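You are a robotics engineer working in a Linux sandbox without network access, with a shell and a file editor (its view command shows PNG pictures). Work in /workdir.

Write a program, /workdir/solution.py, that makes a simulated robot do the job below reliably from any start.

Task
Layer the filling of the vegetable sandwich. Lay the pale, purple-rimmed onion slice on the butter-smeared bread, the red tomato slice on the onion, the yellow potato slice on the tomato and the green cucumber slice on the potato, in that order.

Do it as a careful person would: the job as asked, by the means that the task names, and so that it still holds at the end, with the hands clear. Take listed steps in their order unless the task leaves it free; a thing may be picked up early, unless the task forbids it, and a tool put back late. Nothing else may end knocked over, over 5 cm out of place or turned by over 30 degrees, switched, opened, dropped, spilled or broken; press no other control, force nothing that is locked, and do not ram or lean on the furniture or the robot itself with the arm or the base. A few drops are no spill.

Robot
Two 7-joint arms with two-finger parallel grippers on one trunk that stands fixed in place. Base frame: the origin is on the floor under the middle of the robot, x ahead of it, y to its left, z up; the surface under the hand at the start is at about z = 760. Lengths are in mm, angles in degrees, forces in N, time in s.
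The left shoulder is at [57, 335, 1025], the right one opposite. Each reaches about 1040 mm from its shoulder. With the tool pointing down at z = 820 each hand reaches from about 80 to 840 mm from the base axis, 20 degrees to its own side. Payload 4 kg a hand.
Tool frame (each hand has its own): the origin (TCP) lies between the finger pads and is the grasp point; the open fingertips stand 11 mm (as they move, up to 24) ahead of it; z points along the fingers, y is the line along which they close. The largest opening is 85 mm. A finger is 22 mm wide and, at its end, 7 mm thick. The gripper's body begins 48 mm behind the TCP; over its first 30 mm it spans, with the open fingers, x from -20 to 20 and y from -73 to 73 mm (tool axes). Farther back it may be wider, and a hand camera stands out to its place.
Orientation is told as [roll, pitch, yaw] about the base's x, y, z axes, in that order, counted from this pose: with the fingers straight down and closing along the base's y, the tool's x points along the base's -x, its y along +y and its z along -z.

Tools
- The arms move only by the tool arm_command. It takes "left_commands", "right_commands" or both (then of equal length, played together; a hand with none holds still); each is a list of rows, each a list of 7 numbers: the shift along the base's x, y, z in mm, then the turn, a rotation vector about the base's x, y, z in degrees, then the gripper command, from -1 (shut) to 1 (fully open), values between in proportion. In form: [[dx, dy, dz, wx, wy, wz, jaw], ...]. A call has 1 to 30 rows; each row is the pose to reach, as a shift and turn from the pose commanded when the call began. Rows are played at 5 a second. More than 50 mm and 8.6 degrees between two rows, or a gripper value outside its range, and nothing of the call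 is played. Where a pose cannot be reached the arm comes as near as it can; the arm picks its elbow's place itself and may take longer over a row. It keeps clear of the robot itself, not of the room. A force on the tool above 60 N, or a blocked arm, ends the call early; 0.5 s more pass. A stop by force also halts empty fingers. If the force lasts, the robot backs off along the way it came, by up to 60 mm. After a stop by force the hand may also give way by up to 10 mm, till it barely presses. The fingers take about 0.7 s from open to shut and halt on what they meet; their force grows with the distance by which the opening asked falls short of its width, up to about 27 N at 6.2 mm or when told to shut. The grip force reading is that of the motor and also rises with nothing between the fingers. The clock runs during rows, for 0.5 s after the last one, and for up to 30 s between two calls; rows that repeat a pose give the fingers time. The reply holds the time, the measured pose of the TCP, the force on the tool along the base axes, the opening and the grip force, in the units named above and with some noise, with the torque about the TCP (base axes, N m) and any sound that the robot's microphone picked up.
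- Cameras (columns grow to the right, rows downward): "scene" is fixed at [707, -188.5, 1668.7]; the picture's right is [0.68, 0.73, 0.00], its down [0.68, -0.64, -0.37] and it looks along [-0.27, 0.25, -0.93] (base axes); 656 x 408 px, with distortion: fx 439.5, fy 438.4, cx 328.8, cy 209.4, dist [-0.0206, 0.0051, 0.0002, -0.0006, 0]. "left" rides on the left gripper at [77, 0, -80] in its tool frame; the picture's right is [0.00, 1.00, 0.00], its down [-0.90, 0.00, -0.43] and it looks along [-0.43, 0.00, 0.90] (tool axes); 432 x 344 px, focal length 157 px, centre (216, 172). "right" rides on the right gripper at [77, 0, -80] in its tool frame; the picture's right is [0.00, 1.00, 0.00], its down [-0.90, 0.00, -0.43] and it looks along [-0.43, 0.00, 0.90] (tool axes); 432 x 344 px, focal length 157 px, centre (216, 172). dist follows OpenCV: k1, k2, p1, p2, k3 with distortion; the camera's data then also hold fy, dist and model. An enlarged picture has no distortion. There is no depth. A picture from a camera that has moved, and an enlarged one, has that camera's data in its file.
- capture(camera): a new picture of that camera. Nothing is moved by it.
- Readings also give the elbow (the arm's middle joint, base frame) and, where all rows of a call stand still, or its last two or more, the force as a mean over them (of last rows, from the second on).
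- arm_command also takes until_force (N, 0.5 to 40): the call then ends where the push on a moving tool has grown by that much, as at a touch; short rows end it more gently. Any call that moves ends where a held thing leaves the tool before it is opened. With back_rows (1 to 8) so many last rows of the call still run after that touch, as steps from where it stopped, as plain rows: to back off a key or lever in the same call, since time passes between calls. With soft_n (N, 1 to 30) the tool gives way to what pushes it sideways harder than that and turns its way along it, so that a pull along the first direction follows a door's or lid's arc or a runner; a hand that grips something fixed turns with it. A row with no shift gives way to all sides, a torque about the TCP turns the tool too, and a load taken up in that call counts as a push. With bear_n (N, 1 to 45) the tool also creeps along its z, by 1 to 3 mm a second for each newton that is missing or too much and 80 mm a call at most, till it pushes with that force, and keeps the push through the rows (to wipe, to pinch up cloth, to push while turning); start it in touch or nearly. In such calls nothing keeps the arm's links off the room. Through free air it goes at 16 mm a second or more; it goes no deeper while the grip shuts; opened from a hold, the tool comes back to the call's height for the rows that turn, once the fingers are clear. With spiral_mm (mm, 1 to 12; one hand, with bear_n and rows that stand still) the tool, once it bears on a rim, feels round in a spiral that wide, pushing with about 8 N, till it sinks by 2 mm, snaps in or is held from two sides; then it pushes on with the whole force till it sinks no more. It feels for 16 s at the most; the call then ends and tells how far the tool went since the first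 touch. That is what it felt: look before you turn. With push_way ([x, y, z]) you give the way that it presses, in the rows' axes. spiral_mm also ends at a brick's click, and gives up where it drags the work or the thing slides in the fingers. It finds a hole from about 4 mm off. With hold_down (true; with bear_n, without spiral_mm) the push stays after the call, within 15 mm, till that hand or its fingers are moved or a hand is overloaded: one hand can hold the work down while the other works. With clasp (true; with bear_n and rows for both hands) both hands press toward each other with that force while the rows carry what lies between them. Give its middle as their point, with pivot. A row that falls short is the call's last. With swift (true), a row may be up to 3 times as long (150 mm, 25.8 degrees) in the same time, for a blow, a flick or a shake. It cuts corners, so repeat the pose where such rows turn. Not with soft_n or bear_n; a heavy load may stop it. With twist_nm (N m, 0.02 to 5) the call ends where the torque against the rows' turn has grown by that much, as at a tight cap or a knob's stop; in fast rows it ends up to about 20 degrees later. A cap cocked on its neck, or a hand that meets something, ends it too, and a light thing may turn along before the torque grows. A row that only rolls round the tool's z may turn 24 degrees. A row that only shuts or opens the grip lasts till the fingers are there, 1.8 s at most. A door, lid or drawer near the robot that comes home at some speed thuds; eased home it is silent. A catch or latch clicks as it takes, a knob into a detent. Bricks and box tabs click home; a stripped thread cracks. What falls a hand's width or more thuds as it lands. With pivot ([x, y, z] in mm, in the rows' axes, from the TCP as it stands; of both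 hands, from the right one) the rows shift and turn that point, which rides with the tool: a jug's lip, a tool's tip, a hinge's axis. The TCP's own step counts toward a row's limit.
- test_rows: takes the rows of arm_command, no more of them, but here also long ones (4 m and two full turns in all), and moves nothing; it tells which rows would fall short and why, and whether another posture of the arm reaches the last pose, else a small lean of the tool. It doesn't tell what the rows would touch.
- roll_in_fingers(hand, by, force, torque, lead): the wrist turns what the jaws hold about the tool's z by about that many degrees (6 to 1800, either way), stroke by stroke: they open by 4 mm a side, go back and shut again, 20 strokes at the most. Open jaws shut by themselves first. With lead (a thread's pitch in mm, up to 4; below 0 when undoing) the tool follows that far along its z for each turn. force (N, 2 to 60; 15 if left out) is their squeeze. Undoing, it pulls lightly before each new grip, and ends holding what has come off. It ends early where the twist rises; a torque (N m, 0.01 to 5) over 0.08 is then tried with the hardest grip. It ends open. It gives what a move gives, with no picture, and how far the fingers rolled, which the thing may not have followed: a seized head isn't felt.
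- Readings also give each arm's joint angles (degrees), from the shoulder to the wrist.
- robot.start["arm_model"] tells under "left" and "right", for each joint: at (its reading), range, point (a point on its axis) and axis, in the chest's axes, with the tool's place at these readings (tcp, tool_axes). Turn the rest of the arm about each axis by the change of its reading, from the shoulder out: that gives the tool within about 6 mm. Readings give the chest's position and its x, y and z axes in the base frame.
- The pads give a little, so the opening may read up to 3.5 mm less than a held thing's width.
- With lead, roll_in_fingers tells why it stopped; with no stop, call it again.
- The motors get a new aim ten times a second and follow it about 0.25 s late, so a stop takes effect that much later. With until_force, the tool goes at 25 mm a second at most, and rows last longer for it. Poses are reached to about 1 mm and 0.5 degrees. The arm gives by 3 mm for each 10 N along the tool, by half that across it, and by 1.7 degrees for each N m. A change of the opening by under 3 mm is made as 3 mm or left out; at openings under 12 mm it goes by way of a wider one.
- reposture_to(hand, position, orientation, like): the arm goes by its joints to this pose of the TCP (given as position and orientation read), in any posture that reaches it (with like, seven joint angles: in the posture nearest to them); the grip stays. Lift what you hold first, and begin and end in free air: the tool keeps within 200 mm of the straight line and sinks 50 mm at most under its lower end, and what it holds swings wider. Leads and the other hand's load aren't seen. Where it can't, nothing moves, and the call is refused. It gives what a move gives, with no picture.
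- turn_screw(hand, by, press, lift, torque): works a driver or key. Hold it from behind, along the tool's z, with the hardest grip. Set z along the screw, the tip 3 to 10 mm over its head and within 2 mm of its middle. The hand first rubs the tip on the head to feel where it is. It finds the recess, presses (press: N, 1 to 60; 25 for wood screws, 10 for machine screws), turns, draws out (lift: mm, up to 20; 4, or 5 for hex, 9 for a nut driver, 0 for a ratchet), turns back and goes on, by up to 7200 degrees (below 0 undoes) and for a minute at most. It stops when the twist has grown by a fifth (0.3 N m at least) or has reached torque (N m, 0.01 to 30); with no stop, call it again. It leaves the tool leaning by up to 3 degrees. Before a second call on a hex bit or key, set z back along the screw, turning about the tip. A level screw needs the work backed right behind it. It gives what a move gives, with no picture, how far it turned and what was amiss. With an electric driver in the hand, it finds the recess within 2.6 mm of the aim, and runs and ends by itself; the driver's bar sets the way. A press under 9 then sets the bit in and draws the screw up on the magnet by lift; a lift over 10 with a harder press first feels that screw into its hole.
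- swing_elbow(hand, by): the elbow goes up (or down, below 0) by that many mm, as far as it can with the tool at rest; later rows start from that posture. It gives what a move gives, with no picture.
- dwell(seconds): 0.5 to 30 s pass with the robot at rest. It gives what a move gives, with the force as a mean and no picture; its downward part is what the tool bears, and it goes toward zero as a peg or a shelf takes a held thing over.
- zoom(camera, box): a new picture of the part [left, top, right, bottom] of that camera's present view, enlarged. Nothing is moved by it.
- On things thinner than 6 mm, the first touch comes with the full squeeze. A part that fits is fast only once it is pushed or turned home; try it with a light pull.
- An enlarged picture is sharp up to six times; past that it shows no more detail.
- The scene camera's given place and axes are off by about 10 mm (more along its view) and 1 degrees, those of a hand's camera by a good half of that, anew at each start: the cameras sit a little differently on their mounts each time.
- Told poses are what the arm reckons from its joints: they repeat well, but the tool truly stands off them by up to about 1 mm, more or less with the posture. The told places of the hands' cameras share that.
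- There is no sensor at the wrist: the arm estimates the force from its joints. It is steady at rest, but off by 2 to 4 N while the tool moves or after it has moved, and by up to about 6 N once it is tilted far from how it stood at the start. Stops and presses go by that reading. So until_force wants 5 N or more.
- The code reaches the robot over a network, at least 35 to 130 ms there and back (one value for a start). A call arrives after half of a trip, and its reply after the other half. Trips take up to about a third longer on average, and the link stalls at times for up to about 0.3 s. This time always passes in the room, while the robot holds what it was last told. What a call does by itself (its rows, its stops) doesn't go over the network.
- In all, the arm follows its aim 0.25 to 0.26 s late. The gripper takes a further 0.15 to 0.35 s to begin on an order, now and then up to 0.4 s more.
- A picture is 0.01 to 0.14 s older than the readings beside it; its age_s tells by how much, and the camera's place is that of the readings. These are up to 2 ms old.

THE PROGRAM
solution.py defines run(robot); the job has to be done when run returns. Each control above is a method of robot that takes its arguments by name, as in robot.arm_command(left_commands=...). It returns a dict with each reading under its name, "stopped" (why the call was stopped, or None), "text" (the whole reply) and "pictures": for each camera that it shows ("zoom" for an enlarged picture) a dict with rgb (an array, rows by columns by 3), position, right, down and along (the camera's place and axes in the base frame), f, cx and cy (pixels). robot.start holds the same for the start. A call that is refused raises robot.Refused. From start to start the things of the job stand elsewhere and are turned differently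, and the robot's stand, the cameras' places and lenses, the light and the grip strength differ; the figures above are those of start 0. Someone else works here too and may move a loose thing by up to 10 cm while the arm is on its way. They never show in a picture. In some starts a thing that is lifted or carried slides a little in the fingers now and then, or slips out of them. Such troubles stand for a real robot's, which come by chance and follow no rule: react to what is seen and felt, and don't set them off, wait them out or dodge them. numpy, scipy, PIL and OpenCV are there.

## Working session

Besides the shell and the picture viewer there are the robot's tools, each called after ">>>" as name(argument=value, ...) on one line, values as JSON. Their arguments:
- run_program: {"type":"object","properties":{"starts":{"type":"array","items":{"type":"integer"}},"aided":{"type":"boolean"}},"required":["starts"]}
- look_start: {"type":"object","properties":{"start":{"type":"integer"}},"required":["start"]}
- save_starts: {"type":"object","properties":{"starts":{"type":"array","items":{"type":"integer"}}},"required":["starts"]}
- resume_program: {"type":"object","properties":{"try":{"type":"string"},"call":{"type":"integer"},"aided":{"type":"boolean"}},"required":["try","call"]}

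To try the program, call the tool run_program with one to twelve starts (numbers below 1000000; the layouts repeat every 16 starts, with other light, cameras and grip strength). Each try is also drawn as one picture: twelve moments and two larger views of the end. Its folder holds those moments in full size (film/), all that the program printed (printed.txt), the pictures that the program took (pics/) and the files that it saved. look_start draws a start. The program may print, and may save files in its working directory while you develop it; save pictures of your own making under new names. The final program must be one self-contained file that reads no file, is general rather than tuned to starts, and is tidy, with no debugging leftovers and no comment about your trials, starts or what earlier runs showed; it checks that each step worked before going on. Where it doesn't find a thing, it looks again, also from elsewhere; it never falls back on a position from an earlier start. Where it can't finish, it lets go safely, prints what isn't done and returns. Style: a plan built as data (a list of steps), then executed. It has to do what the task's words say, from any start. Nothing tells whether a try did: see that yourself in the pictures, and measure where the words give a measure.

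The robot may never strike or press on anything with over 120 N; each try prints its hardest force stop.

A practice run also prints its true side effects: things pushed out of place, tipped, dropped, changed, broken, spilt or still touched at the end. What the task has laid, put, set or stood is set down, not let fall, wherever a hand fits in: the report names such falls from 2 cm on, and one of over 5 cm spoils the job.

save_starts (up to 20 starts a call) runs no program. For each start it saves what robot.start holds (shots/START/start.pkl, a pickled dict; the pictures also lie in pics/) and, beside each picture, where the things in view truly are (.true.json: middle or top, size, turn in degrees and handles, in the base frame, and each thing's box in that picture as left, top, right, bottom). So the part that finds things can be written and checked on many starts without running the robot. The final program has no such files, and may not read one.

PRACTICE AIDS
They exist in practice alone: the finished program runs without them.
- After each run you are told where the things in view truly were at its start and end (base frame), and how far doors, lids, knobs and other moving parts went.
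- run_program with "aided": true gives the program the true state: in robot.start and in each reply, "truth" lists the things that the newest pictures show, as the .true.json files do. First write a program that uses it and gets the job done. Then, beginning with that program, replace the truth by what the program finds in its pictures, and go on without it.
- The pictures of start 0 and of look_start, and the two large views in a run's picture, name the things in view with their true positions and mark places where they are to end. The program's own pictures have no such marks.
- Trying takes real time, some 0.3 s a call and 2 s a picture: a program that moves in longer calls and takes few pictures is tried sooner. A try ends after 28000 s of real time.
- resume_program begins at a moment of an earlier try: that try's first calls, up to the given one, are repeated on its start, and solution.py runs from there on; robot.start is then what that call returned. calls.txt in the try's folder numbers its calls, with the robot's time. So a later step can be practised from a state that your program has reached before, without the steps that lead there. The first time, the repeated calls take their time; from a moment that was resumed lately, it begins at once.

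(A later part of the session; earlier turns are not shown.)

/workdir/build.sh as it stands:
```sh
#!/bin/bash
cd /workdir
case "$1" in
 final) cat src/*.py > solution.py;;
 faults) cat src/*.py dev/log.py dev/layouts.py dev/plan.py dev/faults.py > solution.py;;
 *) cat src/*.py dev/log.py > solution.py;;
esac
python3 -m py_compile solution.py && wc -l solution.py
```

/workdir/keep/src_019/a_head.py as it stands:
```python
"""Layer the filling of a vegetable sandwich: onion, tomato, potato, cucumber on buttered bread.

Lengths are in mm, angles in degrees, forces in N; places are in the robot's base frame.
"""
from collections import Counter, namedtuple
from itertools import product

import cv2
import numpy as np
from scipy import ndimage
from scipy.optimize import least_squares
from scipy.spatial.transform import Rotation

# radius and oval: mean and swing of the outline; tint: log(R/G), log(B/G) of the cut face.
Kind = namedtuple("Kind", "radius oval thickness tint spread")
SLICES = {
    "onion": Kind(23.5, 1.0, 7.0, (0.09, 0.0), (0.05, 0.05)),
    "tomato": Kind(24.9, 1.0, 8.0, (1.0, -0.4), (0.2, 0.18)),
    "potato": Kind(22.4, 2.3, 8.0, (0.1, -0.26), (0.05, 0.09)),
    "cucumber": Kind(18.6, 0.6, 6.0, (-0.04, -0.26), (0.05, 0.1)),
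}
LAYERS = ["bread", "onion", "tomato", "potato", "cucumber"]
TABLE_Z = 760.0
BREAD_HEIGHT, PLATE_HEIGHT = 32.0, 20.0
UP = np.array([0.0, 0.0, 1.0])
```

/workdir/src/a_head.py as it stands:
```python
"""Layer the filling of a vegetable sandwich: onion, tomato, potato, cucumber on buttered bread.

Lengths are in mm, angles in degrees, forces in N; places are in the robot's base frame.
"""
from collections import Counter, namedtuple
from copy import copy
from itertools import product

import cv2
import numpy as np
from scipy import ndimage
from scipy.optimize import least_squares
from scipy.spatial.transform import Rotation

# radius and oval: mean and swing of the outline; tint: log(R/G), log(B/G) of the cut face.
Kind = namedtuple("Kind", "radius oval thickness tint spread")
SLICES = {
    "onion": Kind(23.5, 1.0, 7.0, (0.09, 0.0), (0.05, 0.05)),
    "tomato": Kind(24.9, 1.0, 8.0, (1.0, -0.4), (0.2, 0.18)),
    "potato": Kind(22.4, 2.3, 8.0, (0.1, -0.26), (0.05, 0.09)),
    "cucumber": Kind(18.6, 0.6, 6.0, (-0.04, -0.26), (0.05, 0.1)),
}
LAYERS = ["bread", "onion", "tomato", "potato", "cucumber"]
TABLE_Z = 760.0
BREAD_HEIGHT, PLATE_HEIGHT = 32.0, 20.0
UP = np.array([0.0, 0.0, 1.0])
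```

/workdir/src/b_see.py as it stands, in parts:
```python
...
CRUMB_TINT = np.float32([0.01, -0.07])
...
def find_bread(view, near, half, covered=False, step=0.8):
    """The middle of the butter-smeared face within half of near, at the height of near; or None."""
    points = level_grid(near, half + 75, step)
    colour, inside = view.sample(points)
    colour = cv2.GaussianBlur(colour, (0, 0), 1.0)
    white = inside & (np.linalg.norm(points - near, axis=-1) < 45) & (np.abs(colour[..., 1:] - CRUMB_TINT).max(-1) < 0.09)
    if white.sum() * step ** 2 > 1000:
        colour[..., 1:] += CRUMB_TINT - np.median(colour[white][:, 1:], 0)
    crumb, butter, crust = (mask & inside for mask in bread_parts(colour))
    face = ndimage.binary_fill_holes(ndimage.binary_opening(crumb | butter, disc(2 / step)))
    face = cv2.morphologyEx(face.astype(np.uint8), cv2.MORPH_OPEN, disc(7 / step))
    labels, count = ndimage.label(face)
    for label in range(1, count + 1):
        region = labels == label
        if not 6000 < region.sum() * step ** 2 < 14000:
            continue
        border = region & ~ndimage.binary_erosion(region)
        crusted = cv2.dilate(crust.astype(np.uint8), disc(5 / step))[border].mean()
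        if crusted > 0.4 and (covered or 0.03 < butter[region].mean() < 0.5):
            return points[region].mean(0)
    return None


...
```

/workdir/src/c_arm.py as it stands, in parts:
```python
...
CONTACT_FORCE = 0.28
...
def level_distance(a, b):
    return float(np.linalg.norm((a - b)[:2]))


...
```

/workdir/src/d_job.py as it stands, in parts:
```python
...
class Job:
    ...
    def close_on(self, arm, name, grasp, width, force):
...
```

```bash
cd /workdir && cat src/d_job.py
```

```text
# ---------------------------------------------------------------- the job

Step = namedtuple("Step", "action thing")
# offset: the slice's centre in the tool frame; lean: the tool's lean at which the slice is level.
Hold = namedtuple("Hold", "arm name offset radius lean taken_at")
# The camera stands height above a thing and side beside it, with the hand turned inward and leaning.
Look = namedtuple("Look", "turn lean side height")

MEASURING_LOOKS = [Look(0, 0, 0, 220), Look(0, 0, 85, 200), Look(0, 0, -85, 200)]
CALIBRATING_LOOKS = [Look(-95, 0, 0, 170), Look(0, 0, 0, 160), Look(85, 35, 0, 190), Look(95, 0, 0, 170)]
# x, distance from the middle and outward heading of a hand that overlooks the table.
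REST = (520, 480, 10)
STATIONS = [(630, 170, -5), (680, 380, 0), (540, 60, -25), (440, 680, 35)]
STATION_Z, TRAVEL_Z = TABLE_Z + 290, TABLE_Z + 245
PLATE_RADIUS, BREAD_RADIUS = 115.0, 68.0
CARRY_HEIGHT = 36.0
SPARE_OPENING = 13.0
LEVEL_SLOPE = 0.15
TOUCH_FORCE = 6.0
MOST_TRIES = 12


class Trouble(Exception):
    """A step did not work out. redo is the step to go back to, where that is an earlier one."""

    def __init__(self, text, redo=None):
        super().__init__(text)
        self.redo = redo


def thickness(name):
    return BREAD_HEIGHT if name == "bread" else SLICES[name].thickness


def usable(lean):
    """The nearest lean at which the hand and its camera stay clear of the table."""
    return float(np.clip(lean, -12.0, 45.0))


def station_pose(arm, station):
    x, y, heading = station
    return Pose(np.array([x, arm.outward * y, STATION_Z]), arm.outward * heading, 18.0)


def grasp_pose(name, piece, heading, lean, tilt, bread):
    """Where the hand closes on a slice's edge with its fingertips just above the slice's underside.

    A tilted slice is taken a little off its middle, on the side away from the bread.
    """
    face, tool = tool_axes(heading, tilt), tool_axes(heading, lean)
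    across = piece.rim @ tool[:, 1]
    contacts = piece.rim[[across.argmin(), across.argmax()]]
    side = 1.0 if lean >= tilt else -1.0
    behind = min(11.0, 1.3 / max(np.tan(np.radians(abs(lean - tilt))), 1e-3))
    corner = piece.centre + contacts.mean(0) + (thickness(name) - 1.2) * face[:, 2] - side * behind * face[:, 0]
    pose = Pose(corner - fingertip(np.ptp(across)) * tool[:, 2] + side * 11.0 * tool[:, 0], heading, lean)
    if tilt and behind == 11.0:
        return shifted(pose, 4.0 * np.sign(face[:, 0] @ (piece.centre - bread)) * face[:, 0])
    return pose


class Job:
    """The steps of the plan and what is known about the table."""

    def __init__(self, robot):
        self.robot = robot
        self.arms = [Arm(robot, side) for side in ("left", "right")]
        self.scene_camera = Camera(robot.start["pictures"]["scene"])
        self.hand_views = [View(arm.lens, arm.camera) for arm in self.arms]
        self.map = HeightMap(self.hand_views, TABLE_Z)
        self.leads = {}
        self.places = {}
        self.measured = set()
        self.homes = {}
        self.stack = []
        self.smear = None
        self.hold = None
        self.working = None
        self.surveys = 0
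        self.tries = 0
        self.doubts = Counter()
        self.failed_lifts = Counter()

    # -------- moving about

    def update_map(self):
        self.map = HeightMap(self.hand_views, TABLE_Z)
        for (name, _), (foot, _) in self.homes.items():
            self.map.stamp(foot, SLICES[name].radius + 10, foot[2] - TABLE_Z)
        for name in sorted(self.measured, key=lambda name: (name != "bread", self.places[name][2])):
            self.stamp(name, self.places[name])

    def stamp(self, name, place):
        if name == "bread":
            self.map.stamp(place, PLATE_RADIUS, PLATE_HEIGHT)
        self.map.stamp(place, BREAD_RADIUS if name == "bread" else SLICES[name].radius + 9, place[2] - TABLE_Z)

    def raised(self, arm, pose, margin):
        """The pose, lifted as far as it takes to keep the hand margin away from everything."""
        overlap = self.map.overlap(hand_points(pose, arm.opening), margin).max()
        return shifted(pose, max(overlap + margin, 0.0) * UP)

    def route(self, arm, via, goal, height, margin):
        """Poses by way of via to goal at the given height, higher where things stand in the way."""
        def room(pose):
            ways = [level_distance(pose.position, end.position) + 1.5 * abs(pose.heading - end.heading)
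                    for end in (arm.pose, goal)]
            return float(np.clip(0.4 * min(ways), 6.0, margin))

        level = [arm.pose] + between(arm.pose, via, margin) + between(via, goal, margin)
        heights = [self.raised(arm, at_height(p, height), room(p)).position[2] for p in level]
        level = [at_height(p, z) for p, z in zip(level, ndimage.maximum_filter1d(heights, 3))]
        level = [arm.leaned_to_reach(lambda lean: p._replace(lean=lean), p.lean) or p for p in level]
        poses = [arm.pose]
        for pose in level + [goal]:
            poses += between(poses[-1], pose, 1.4 * margin)
        return poses[1:] + [goal]

    def go(self, arm, goal, heights, margin, ceiling=np.inf):
        """Move to goal: straight if that stays within reach and under the ceiling, else by the best detour."""
        middle = Pose(*((a + b) / 2 for a, b in zip(arm.pose, goal)))
        detours = [0 * UP] + [size * level_direction(way) for size in (45, 100) for way in range(0, 360, 60)]
        best, least = None, np.inf
        for detour, heading, height in product(detours, (middle.heading, goal.heading, arm.pose.heading), heights):
            route = self.route(arm, shifted(middle, detour)._replace(heading=heading), goal, height, margin)
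            excess = max(max(p.position[2] for p in route) - ceiling, 0) + 300 * (not all(map(arm.reaches, route)))
            if excess < least - 4:
                best, least = route, excess
            if least < 4:
                break
        self.watch(arm, arm.follow(best))

    def travel(self, arm, goal):
        height = max(arm.pose.position[2], goal.position[2])
        if level_distance(arm.pose.position, goal.position) > 200:
            height = max(height, TRAVEL_Z)
        self.go(arm, goal, (height, min(height, TABLE_Z + 150)), 28.0)

    def carry(self, goal):
        """Take the held slice to goal, so low over the table that it would take no harm from slipping out."""
        arm = self.hold.arm
        height = TABLE_Z + CARRY_HEIGHT + fingertip(arm.opening)
        self.go(arm, goal, (height,), 14.0, max(height, goal.position[2], arm.pose.position[2]) + 6)

    def watch(self, arm, stopped):
        if not stopped:
            return
        if self.hold and self.hold.arm is arm:
            self.confirm_hold(arm.zoom([self.held_centre()], 42))
        elif stopped == OUT_OF_REACH:
            self.untangle(arm)
        raise Trouble(f"the {arm.side} arm was stopped: {stopped}")

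    def untangle(self, arm):
        arm.move(at_height(arm.pose, max(STATION_Z, arm.pose.position[2])))
        arm.reposture(station_pose(arm, REST))

    def go_to_station(self, arm, station):
        goal = station_pose(arm, station)
        if np.linalg.norm(arm.pose.position - goal.position) > 10:
            self.travel(arm, goal)

    def arm_for(self, name):
        """The arm that reaches both a thing and the bread best; the other one makes room."""
        places = [self.places[n] for n in (name, "onion" if name == "bread" else "bread") if n in self.places]

        def effort(arm):
            farthest = max(level_distance(arm.shoulder, place) for place in places)
            return max(farthest, 600) + 0.1 * farthest + 30 * (arm is not self.working)

        self.working = self.hold.arm if self.hold else min(self.arms, key=effort)
        for arm in self.arms:
            if arm is not self.working:
                self.go_to_station(arm, REST)
            elif arm.tangled() and not self.hold:
                self.untangle(arm)
        return self.working

    # -------- finding things

    def survey(self):
        """Overlook the table, from other stations each time, and note the likely places of all things."""
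        earlier = len(self.hand_views) if self.surveys else 0
        for arm in self.arms:
            self.go_to_station(arm, REST)
            self.hand_views.append(arm.capture())
        self.update_map()
        for arm in self.arms:
            self.go_to_station(arm, STATIONS[self.surveys % len(STATIONS)])
            self.hand_views.append(arm.capture())
            self.go_to_station(arm, REST)
        views = self.hand_views[earlier:]
        views.append(View(self.robot.capture(camera="scene")["pictures"]["scene"], self.scene_camera))
        self.surveys += 1
        for name in LAYERS[len(self.stack):]:
            middle = np.array([600.0, 0.0, TABLE_Z + thickness(name)])
            found = [lead for view in views for lead in self.leads_in(view, name, middle, 750)]
            self.leads[name] = []
            for _, place in sorted(found, key=lambda f: -f[0] - sum(s for s, p in found if level_distance(p, f[1]) < 50)):
                if (min(level_distance(arm.shoulder, place) for arm in self.arms) < 1000
                        and all(level_distance(place, other) > 60 for other in self.leads[name])):
                    self.leads[name].append(place)
            del self.leads[name][3:]
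            if self.leads[name]:
                self.places[name] = self.leads[name].pop(0)
        self.update_map()

    def leads_in(self, view, name, centre, half):
        """Likely places of a thing in a wide picture, as (score, place); those of other things count less."""
        if name == "bread":
            return bread_leads(view, centre, half)
        others = [place for other, place in self.places.items() if other not in (name, "bread")]
        leads = []
        for score, place, _ in round_things(view, name, centre, half, 2.2 if half > 300 else 1.4, 5):
            taken = any(level_distance(place, p) < 15 and abs(place[2] - p[2]) < 30 for p in others)
            leads.append((score * standing_out(view, place, SLICES[name].radius) * (0.6 if taken else 1.0), place))
        return sorted(leads, key=lambda lead: -lead[0])[:3]

    def look_at(self, arm, target, look):
        heading = arm.radial(target) - arm.outward * look.turn + (0, 20, -20)[self.tries % 3]
        eye = target + look.height * UP + look.side * level_direction(heading + 90)

        def pose_at(lean):
            short = look.height * np.tan(np.radians(max(lean - 18, 0))) * level_direction(heading)
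            return self.raised(arm, Pose(eye - short - tool_axes(heading, lean) @ arm.camera_at, heading, lean), 28.0)

        pose = arm.leaned_to_reach(pose_at, look.lean)
        if pose is not None:
            self.travel(arm, pose)
        return pose is not None

    def spot(self, view, name, near, half, heights=()):
        """Where a view shows the middle of a thing, at the height of near or one of the others; or None."""
        if name == "bread":
            return match_smear(*self.smear, view, near, half)
        outline = find_slice(view, name, near, half, heights)
        return outline and outline.centre

    def sight(self, arm, name, near):
        """Bring the camera above a thing that is within a hand's length of near: its rough place and a view."""
        if not self.look_at(arm, near, MEASURING_LOOKS[0]):
            raise Trouble(f"the {name} is out of reach")
        wide = arm.capture()
        self.hand_views.append(wide)
        if name == "bread":
            leads = self.leads_in(wide, name, near, 190)
        else:
            view = arm.zoom([near], 65)
            place = self.spot(view, name, near, 28)
            if place is not None:
                return place, view
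            leads = [lead for rise in (0, 18, 36, 54) for lead in
                     self.leads_in(wide, name, np.append(near[:2], TABLE_Z + thickness(name) + rise), 150)]
        if not leads:
            return None, None
        score, lead = max(leads, key=lambda f: f[0] - level_distance(f[1], near) / 2000)
        if level_distance(lead, near) > 30:
            self.look_at(arm, lead, MEASURING_LOOKS[0])
        if name == "bread":
            view = arm.zoom([lead], 95)
            return find_bread(view, lead, 20), view
        view = arm.zoom([lead], 55)
        place = self.spot(view, name, lead, 15, lead[2] + np.array([-12, 12]))
        return (lead if place is None and score > 0.45 else place), view

    def converge(self, arm, name, views, place):
        """The place of a level thing on which the views agree, or None. Calibrates a camera on its first use."""
        for half, rises in ((22, (-15, 15, 30)), (10, ()), (6, ())):
            if name == "bread":
                self.smear = (views[0], place)
            seen = [(v, p) for v in views for p in [self.spot(v, name, place, half, place[2] + np.array(rises))]
                    if p is not None]
            if len(seen) < (2 if arm.calibrated else 6):
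                return None
            place, miss = triangulate(*zip(*seen)) if arm.calibrated else fit_mount(arm.camera, *zip(*seen))
        if miss > 1.5 or not TABLE_Z < place[2] < TABLE_Z + 100:
            return None
        arm.calibrated = True
        return place

    def measure(self, arm, name):
        """Locate a thing from several sides. None if it isn't near its last place."""
        rough, first = self.sight(arm, name, self.places[name])
        if rough is None:
            return None
        self.update_map()
        if name == "bread":
            self.stamp(name, rough)
        views = [first]
        for look in MEASURING_LOOKS[1:] + ([] if arm.calibrated else CALIBRATING_LOOKS):
            if self.look_at(arm, rough, look):
                views.append(arm.zoom([rough], 58))
        place, found = self.converge(arm, name, views, rough), None
        if place is not None and name == "bread":
            return Slice(place, None, np.zeros(2), [], 0.0)
        if place is not None:
            found = fit_slice(views, name, place, TILTS[0], 1)
        doubtful = found is None or found.misfit > 1.5 or np.linalg.norm(found.gradient) > 0.12
        if doubtful and arm.calibrated and name != "bread":
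            found = fit_tilted_slice(views, name, rough if place is None else place) or found
        if found is None or found.misfit > 2.5:
            raise Trouble(f"the views of the {name} do not agree")
        return None if self.mistaken(name, found.centre, found.outlines) else found

    def mistaken(self, name, place, outlines):
        """Whether what was measured is no clean slice, is a layer of the stack or looks more like another slice."""
        def fit(kind):
            size = np.mean([mean_radius(o.rim) for o in outlines]) - SLICES[kind].radius
            return np.mean([np.log(likeness(kind, o.tint) + 0.02) for o in outlines]) - 0.5 * (size / 1.5) ** 2

        layers = [self.places[layer] for layer in self.stack[1:] if layer != name]
        ragged = np.mean([o.support for o in outlines]) < 0.92 and min(o.lopsided for o in outlines) > 0.2
        return (ragged or any(level_distance(place, p) < 8 and abs(place[2] - p[2]) < 3 for p in layers)
                or any(fit(kind) > fit(name) + 1.0 for kind in SLICES if kind not in self.stack))

    def find(self, name):
        """Measure a thing at its last place; if it isn't near there, the next try looks elsewhere."""
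        if name not in self.places and self.leads.get(name):
            self.places[name] = self.leads[name].pop(0)
        if name not in self.places:
            self.put_back()
            self.survey()
        if name not in self.places:
            raise Trouble(f"the {name} is nowhere to be seen")
        arm = self.arm_for(name)
        if self.stack and not arm.calibrated:
            top = self.measure(arm, self.stack[-1])
            if top is None or level_distance(top.centre, self.places[self.stack[-1]]) > 8:
                raise Trouble(f"the {self.stack[-1]} has moved", Step("check", self.stack[-1]))
        try:
            found = self.measure(arm, name)
        except Trouble:
            self.doubts[name] += 1
            if self.doubts[name] % 2:
                raise
            found = None
        if found is None:
            del self.places[name]
            self.measured.discard(name)
            raise Trouble(f"the {name} is not where it was expected")
        del self.doubts[name]
        self.places[name], self.leads[name] = found.centre, []
        self.measured.add(name)
        self.update_map()
        return arm, found

    # -------- taking a slice

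    def choose_grasp(self, arm, name, piece):
        """The grasp with the most room round the hand, the least lean and the squarest bite: (pose, tilt)."""
        self.map.stamp(piece.centre, mean_radius(piece.rim) + 10, 0)
        radial = arm.radial(piece.centre)
        slope = np.degrees(np.arctan(np.linalg.norm(piece.gradient)))
        options = [(turn, 0.0) for turn in range(-110, 111, 10)]
        if slope > 0:
            uphill = (np.degrees(np.arctan2(*piece.gradient[::-1])) - radial + 180) % 360 - 180
            options = [(uphill, slope), (uphill - np.copysign(180, uphill), -slope)]
        narrowest = min(width_along(piece.rim, ray) for ray in RAYS)
        choices = []
        for turn, tilt in options:
            pose = arm.leaned_to_reach(
                lambda lean: grasp_pose(name, piece, radial + turn, lean, tilt, self.places["bread"]),
                usable(tilt) * (1.0, 0.5, 0.75)[self.tries % 3])
            if pose is None or abs(turn) > 125:
                continue
            across = piece.rim @ level_direction(pose.heading + 90)
            skew = abs((piece.rim[across.argmax()] - piece.rim[across.argmin()]) @ level_direction(pose.heading))
            points = hand_points(pose, np.ptp(across) + SPARE_OPENING)
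            crowding = sum(weight * np.sqrt(np.sum(self.map.overlap(points, margin) > -2))
                           for margin, weight in ((0, 25), (4, 15), (8, 8), (16, 3), (24, 1.5)))
            cost = (crowding + 0.8 * abs(pose.lean - tilt) + 0.8 * skew + 2.0 * (np.ptp(across) - narrowest)
                    + 0.05 * abs(turn - (0, 60, -60)[self.tries % 3]))
            choices.append((cost, pose, tilt))
        if not choices:
            raise Trouble(f"the {name} is out of reach")
        return min(choices, key=lambda c: c[0])[1:]

    def levelled(self, name, piece):
        """A slice that lies flat is taken as exactly level, at the height of the table or layer that bears it."""
        foot = piece.centre[2] - thickness(name)
        ground = min([TABLE_Z] + [self.places[layer][2] for layer in self.stack], key=lambda z: abs(z - foot))
        if foot > TABLE_Z + 3.5 and np.linalg.norm(piece.gradient) > LEVEL_SLOPE:
            return piece
        if foot < TABLE_Z or abs(ground - foot) < 3.5:
            foot = ground
        centre = np.append(piece.centre[:2], foot + thickness(name))
        return piece._replace(centre=centre, rim=piece.rim * [1, 1, 0], gradient=np.zeros(2))

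    def pick(self, name):
        if self.hold and self.hold.name == name:
            return
        self.put_back()
        arm, piece = self.find(name)
        piece = self.levelled(name, piece)
        grasp, tilt = self.choose_grasp(arm, name, piece)
        width = width_along(piece.rim, level_direction(grasp.heading + 90))
        arm.set_opening(width + SPARE_OPENING)
        self.travel(arm, shifted(grasp, 25 * UP))
        centre = piece.centre if tilt else self.spot(arm.zoom([piece.centre], 42), name, piece.centre, 10)
        if centre is None:
            raise Trouble(f"the {name} has moved")
        grasp = shifted(grasp, centre - piece.centre)
        foot = centre - thickness(name) * UP
        on_table = foot[2] < TABLE_Z + 1
        # On butter or a slope one finger alone meets some drag, so a touch has to be firmer there to count.
        self.close_on(arm, name, grasp, width, CONTACT_FORCE + 0.1 * min(self.failed_lifts[name] + 2 * (not on_table), 3))
        position, axes = arm.measured()
        self.hold = Hold(arm, name, (centre - position) @ axes, mean_radius(piece.rim), grasp.lean - tilt, centre)
        if on_table or (name, arm) not in self.homes:
            self.homes[name, arm] = (foot, grasp.heading)
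        self.measured.discard(name)
        if tilt:
            away = (centre - self.places["bread"]) * [1, 1, 0]
            arm.move(shifted(grasp, 25 * UP + 14 * away / max(np.linalg.norm(away), 1.0)), step=5.0)
            arm.move(shifted(arm.pose, 7 * UP)._replace(lean=usable(self.hold.lean)))
        else:
            arm.move(shifted(grasp, 32 * UP), step=6.0)
        try:
            self.confirm_hold(arm.zoom([self.held_centre()], 42))
        except Trouble:
            self.failed_lifts[name] += 1
            raise
        self.update_map()

    def close_on(self, arm, name, grasp, width, force):
        arm.move(shifted(grasp, 14 * UP), step=10.0)
        arm.move(grasp, step=4.0, until_force=TOUCH_FORCE)
        if arm.pose.position[2] > grasp.position[2] + 2.5:
            self.back_off(arm)
            raise Trouble(f"a fingertip met something beside the {name}")
        if np.linalg.norm(arm.pose.position - grasp.position) > 0.5:
            arm.move(grasp)
        if not arm.pinch(width, force):
            self.back_off(arm)
            raise Trouble(f"the fingers did not meet the {name}")

    def held_centre(self):
        position, axes = self.hold.arm.measured()
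        return position + axes @ self.hold.offset

    def confirm_hold(self, view):
        """Note how the slice sits in the fingers now, or that it has left them."""
        hold, expected = self.hold, self.held_centre()
        outline = find_slice(view, hold.name, expected, 8)
        if outline and abs(mean_radius(outline.rim) / hold.radius - 1) < 0.06:
            position, axes = hold.arm.measured()
            self.hold = hold._replace(offset=(outline.centre - position) @ axes)
        elif hold.arm.grip_force() < 0.7 * CONTACT_FORCE:
            self.places[hold.name] = np.append(expected[:2], hold.taken_at[2])
            self.leads[hold.name] = [hold.taken_at, (hold.taken_at + self.places[hold.name]) / 2]
            self.hold = None
            self.back_off(hold.arm)
            raise Trouble(f"the {hold.name} is not in the fingers", Step("pick", hold.name))

    def back_off(self, arm):
        arm.set_opening(arm.opening + 10)
        arm.move(shifted(arm.pose, 45 * UP), step=15.0)

    # -------- laying it

    def resting_pose(self, foot, heading):
        """The pose in which the held slice lies as level as it can with its underside at foot."""
        hold, lean = self.hold, usable(self.hold.lean)
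        slant = np.radians(abs(hold.lean - lean))
        centre = foot + (thickness(hold.name) * np.cos(slant) + hold.radius * np.sin(slant)) * UP
        return Pose(centre - tool_axes(heading, lean) @ hold.offset, heading, lean)

    def set_down(self, foot, heading):
        arm, name = self.hold.arm, self.hold.name
        rest = self.resting_pose(foot, heading)
        self.watch(arm, arm.move(shifted(rest, 16 * UP), step=15.0))
        for _ in range(3):
            arm.move(shifted(rest, 1.5 * UP), step=4.0, until_force=TOUCH_FORCE)
            if arm.pose.position[2] < rest.position[2] + 5:
                break
        self.places[name] = self.held_centre()
        self.hold = None
        self.back_off(arm)
        self.measured.add(name)
        self.update_map()

    def put_back(self):
        if self.hold:
            foot, heading = self.homes[self.hold.name, self.hold.arm]
            self.carry(self.resting_pose(foot + 20 * UP, heading))
            self.set_down(foot, heading)

    def lay(self, name):
        if not self.hold:
            raise Trouble(f"the {name} is not in the fingers", Step("pick", name))
        arm, under = self.hold.arm, self.stack[-1]
        turn = min(2.5 * abs(self.hold.lean), 60.0) + (0, 25, -25)[self.tries % 3]
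        heading = arm.radial(self.places[under]) - arm.outward * turn
        self.carry(self.resting_pose(self.places[under] + 18 * UP - 62 * level_direction(heading), heading))
        view = arm.zoom([self.places[under], self.held_centre()], 44)
        self.confirm_hold(view)
        foot = self.spot(view, under, self.places[under], 8)
        if foot is None:
            raise Trouble(f"the {under} has moved", Step("check", under))
        self.shift_stack(foot - self.places[under])
        self.set_down(foot, heading)

    def shift_stack(self, shift):
        self.places.update({layer: self.places[layer] + shift for layer in self.stack})

    def seated(self, name, found):
        under = self.places[self.stack[-1]]
        return (level_distance(found.centre, under) < (15.0 if self.stack[-1] == "bread" else 6.0)
                and abs(found.centre[2] - under[2] - thickness(name)) < 4.0
                and np.linalg.norm(found.gradient) < 0.25)

    def check(self, name):
        """Measure a layer where it lies, and count it to the stack if it lies squarely on the one before."""
        del self.stack[LAYERS.index(name):]
        arm, found = self.find(name)
        if self.stack and not self.seated(name, found):
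            bread = find_bread(arm.capture(), self.places["bread"], 130, covered=True)
            if bread is not None and level_distance(bread, self.places["bread"]) > 8:
                self.shift_stack(bread - self.places["bread"])
            if not self.seated(name, found):
                raise Trouble(f"the {name} does not lie squarely on the {self.stack[-1]}", Step("pick", name))
        if self.stack:
            self.places[name] = np.append(found.centre[:2], self.places[self.stack[-1]][2] + thickness(name))
        self.stack.append(name)

    def withdraw(self):
        self.put_back()
        for arm in self.arms:
            self.go_to_station(arm, REST)


PLAN = [
    Step("survey", None),
    Step("check", "bread"),
    *(Step(action, name) for name in LAYERS[1:] for action in ("pick", "lay", "check")),
    Step("withdraw", None),
]


def give_up(job):
    for _ in range(3):
        try:
            job.withdraw()
            break
        except (Trouble, job.robot.Refused) as trouble:
            print(f"withdraw: {trouble}")
    missing = [name for name in LAYERS[1:] if name not in job.stack]
    print("Not done:", ", ".join(f"the {name} is not laid" for name in missing) or "the hands are not at rest")


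def run(robot):
    job, tries, index = Job(robot), Counter(), 0
    while index < len(PLAN):
        step = PLAN[index]
        job.tries = tries[step]
        try:
            getattr(job, step.action)(*filter(None, [step.thing]))
            index += 1
        except (Trouble, robot.Refused) as trouble:
            print(f"{step.action} {step.thing or ''}: {trouble}")
            tries[step] += 1
            if tries[step] == MOST_TRIES:
                give_up(job)
                return
            index = min(index, PLAN.index(getattr(trouble, "redo", None) or step))
    print("Done: onion, tomato, potato and cucumber lie on the buttered bread in that order.")
```

```bash
cd /workdir && cat dev/plan.py dev/faults.py dev/layouts.py dev/sum.sh; awk 'length>120{print FILENAME": "FNR": "length}' src/*.py; ls runs | tail -5
```

```text
_T1=[('carry',.8,True),('carry',1.0,True),('set',.5,True),('carry',.7,False),('set',.25,True),('carry',.9,True),('set',.4,True)]
def _PLANF(k):
    d={n:_T1[(k+3*i)%7] for i,n in enumerate(LAYERS[1:]) if (i+k)%2==0}
    if k in (7,12): d['cucumber' if k==7 else 'potato']=('late',(0,50) if k==7 else (0,18))
    return d

# ======================= fault injection (practice only)
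_F={}; _J=[None]
def _layout():
    return min(_LAY,key=lambda k:np.mean([np.hypot(*(np.array(_TRUTH[n]['centre'][:2])-p)) for n,p in _LAY[k].items() if n in _TRUTH] or [999]))
def _take(name,*kinds):
    f=_F.get(name)
    if f and f[0] in kinds:
        del _F[name]; _p('## FAULT',name,f); return f
def _drop(a):
    o=a.opening; a.set_opening(o+12); a.set_opening(o+12); a.set_opening(o)
_init=Job.__init__
def _i(s,r):
    _init(s,r); _J[0]=s; k=_layout(); _F.update(_PLANF(k)); _p('layout',k,_F)
Job.__init__=_i
_follow=Arm.follow; _PH=[None]
def _f2(a,poses,**k):
    j=_J[0]
    if j and j.hold and j.hold.arm is a and _PH[0]:
        f=_take(j.hold.name,_PH[0])
        if f:
            n=max(1,int(round(f[1]*len(poses)))); _follow(a,poses[:n]); _drop(a); _p('   dropped at',_r(j.held_centre()))
            return 'the held thing left the tool' if f[2] else (_follow(a,poses[n:],**k) if poses[n:] else None)
    return _follow(a,poses,**k)
Arm.follow=_f2
def _phase(name,ph):
    f=getattr(Job,name)
    def g(s,*a):
        old=_PH[0]; _PH[0]=ph
        try: return f(s,*a)
        finally: _PH[0]=old
    setattr(Job,name,g)
_phase('pick','lift'); _phase('carry','carry'); _phase('set_down','set')
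_find=Job.find
def _fi(s,name):
    f=_take(name,'lead')
    if f: s.places[name]=s.places[name]+[*f[1],0]
    a,p=_find(s,name); f=_take(name,'moved')
    if f: p=p._replace(centre=p.centre+[*f[1],0]); s.places[name]=p.centre; s.update_map()
    return a,p
Job.find=_fi
_close=Job.close_on
def _cl(s,a,name,g,*w):
    f=_take(name,'late')
    if f:
        d=tool_axes(g.heading,0)@[*f[1],0]; g=shifted(g,d); s.places[name]=s.places[name]+d
    return _close(s,a,name,g,*w)
Job.close_on=_cl
_lay=Job.lay
def _la(s,name):
    f=_take(name,'stack')
    if f:
        for n in s.stack: s.places[n]=s.places[n]+[*f[1],0]
    return _lay(s,name)
Job.lay=_la
_sd=Job.set_down
def _s2(s,foot,h):
    f=_take(s.hold.name,'askew')
    return _sd(s,foot+[*f[1],0] if f else foot,h)
Job.set_down=_s2

_LAY={0: {'onion slice': [714.0, 34.0], 'tomato slice': [595.0, 128.0], 'boiled potato slice': [424.0, 117.0], 'cucumber slice': [796.0, -19.0]}, 1: {'onion slice': [733.0, -97.0], 'tomato slice': [671.0, 103.0], 'boiled potato slice': [384.0, 130.0], 'cucumber slice': [473.0, 46.0]}, 2: {'onion slice': [665.0, -105.0], 'tomato slice': [403.0, 172.0], 'boiled potato slice': [538.0, 187.0], 'cucumber slice': [683.0, -10.0]}, 3: {'onion slice': [608.0, -349.0], 'tomato slice': [722.0, 277.0], 'boiled potato slice': [459.0, 101.0], 'cucumber slice': [817.0, -3.0]}, 4: {'onion slice': [688.0, -210.0], 'tomato slice': [692.0, 32.0], 'boiled potato slice': [454.0, 85.0], 'cucumber slice': [529.0, 153.0]}, 5: {'onion slice': [591.0, -216.0], 'tomato slice': [737.0, 50.0], 'boiled potato slice': [673.0, 338.0], 'cucumber slice': [594.0, -91.0]}, 6: {'onion slice': [581.0, -93.0], 'tomato slice': [415.0, 200.0], 'boiled potato slice': [415.0, 102.0], 'cucumber slice': [567.0, 114.0]}, 7: {'onion slice':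 [652.0, -626.0], 'tomato slice': [794.0, -383.0], 'boiled potato slice': [712.0, -398.0], 'cucumber slice': [749.0, -611.0]}, 8: {'onion slice': [810.0, -53.0], 'tomato slice': [590.0, 156.0], 'boiled potato slice': [583.0, -67.0], 'cucumber slice': [835.0, -126.0]}, 9: {'onion slice': [708.0, -264.0], 'tomato slice': [615.0, 226.0], 'boiled potato slice': [602.0, 80.0], 'cucumber slice': [682.0, 125.0]}, 10: {'onion slice': [671.0, -221.0], 'tomato slice': [372.0, 65.0], 'boiled potato slice': [463.0, 128.0], 'cucumber slice': [595.0, 17.0]}, 11: {'onion slice': [665.0, -295.0], 'tomato slice': [580.0, 42.0], 'boiled potato slice': [597.0, -58.0], 'cucumber slice': [762.0, -196.0]}, 12: {'onion slice': [804.0, 7.0], 'tomato slice': [382.0, 165.0], 'boiled potato slice': [571.0, 102.0], 'cucumber slice': [461.0, 146.0]}, 13: {'onion slice': [742.0, -416.0], 'tomato slice': [801.0, -55.0], 'boiled potato slice': [705.0, 167.0], 'cucumber slice': [656.0, 6.0]}, 14: {'onion slice': [695.0, -332.0], 'tomato slice': [591.0, 215.0], 'boiled potato slice': [686.0, 92.0], 'cucumber slice': [626.0, -86.0]}, 15: {'onion slice': [709.0, -17.0], 'tomato slice': [505.0, 283.0], 'boiled potato slice': [535.0, 46.0], 'cucumber slice': [681.0, -152.0]}}
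#!/bin/bash
for d in "$@"; do echo "## $d"; grep -E "JOINTS|UNTANGLE|STOP|SOUND|!!|Traceback|Error" $d/log.txt | cut -c1-170 | head -${N:-12}
grep -E "carry top" $d/log.txt | awk '{printf "top %s/%s ", $4, $8}'; echo
grep -E "grasp|jaw|PINCH" $d/log.txt | awk '/grasp/{printf "\n  %s %s t%s l%s: ",$3,$4,$6,$8} /jaw/{printf "%s>%s ",$3,$5} /PINCH/{printf "(vision %s %s)",$5,$3}'; echo; done
src/b_see.py: 282: 122
src/d_job.py: 201: 122
src/d_job.py: 408: 122
020_start342
020_start343
020_start346
020_start348
020_start351
```

```bash
cd /workdir && python3 - <<'E'
import re
def sub(f,a,b):
    s=open(f).read(); assert s.count(a)==1,(f,a); open(f,'w').write(s.replace(a,b))
sub('src/b_see.py',
"""    white = inside & (np.linalg.norm(points - near, axis=-1) < 45) & (np.abs(colour[..., 1:] - CRUMB_TINT).max(-1) < 0.09)
""",
"""    middle = inside & (np.linalg.norm(points - near, axis=-1) < 45)
    white = middle & (np.abs(colour[..., 1:] - CRUMB_TINT).max(-1) < 0.09)
""")
sub('src/d_job.py',
"""            self.leads[name] = []
            for _, place in sorted(found, key=lambda f: -f[0] - sum(s for s, p in found if level_distance(p, f[1]) < 50)):
""",
"""            backed = [(own + sum(s for s, p in found if level_distance(p, place) < 50), place) for own, place in found]
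            self.leads[name] = []
            for _, place in sorted(backed, key=lambda lead: -lead[0]):
""")
sub('src/d_job.py',
"""        self.close_on(arm, name, grasp, width, CONTACT_FORCE + 0.1 * min(self.failed_lifts[name] + 2 * (not on_table), 3))
""",
"""        firmer = 0.1 * min(self.failed_lifts[name] + (0 if on_table else 2), 3)
        self.close_on(arm, name, grasp, width, CONTACT_FORCE + firmer)
""")
E
awk 'length>120{print FILENAME": "FNR": "length}' src/*.py
cat > dev/plan.py <<'E'
def _PLANF(k):
    P={3:{'tomato':('stack',(45,-60)),'cucumber':('askew',(12,6))},
       10:{'onion':('stack',(-30,70)),'potato':('carry',.7,True)},
       15:{'potato':('stack',(60,60)),'tomato':('moved',(50,-40))},
       6:{'cucumber':('stack',(10,-90)),'onion':('askew',(22,0))},
       9:{'tomato':('lift',.6,True),'potato':('stack',(-90,0))},
       0:{'onion':('lead',(70,60)),'potato':('askew',(-10,-6)),'cucumber':('stack',(0,25))}}
    return P.get(k,{})
E
./build.sh faults; python3 -m pyflakes src/a_head.py 2>&1 | head -2; cat src/*.py > /tmp/final.py; python3 -m pyflakes /tmp/final.py
```

```text
1382 solution.py
python3.13: No module named pyflakes
python3.13: No module named pyflakes
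```

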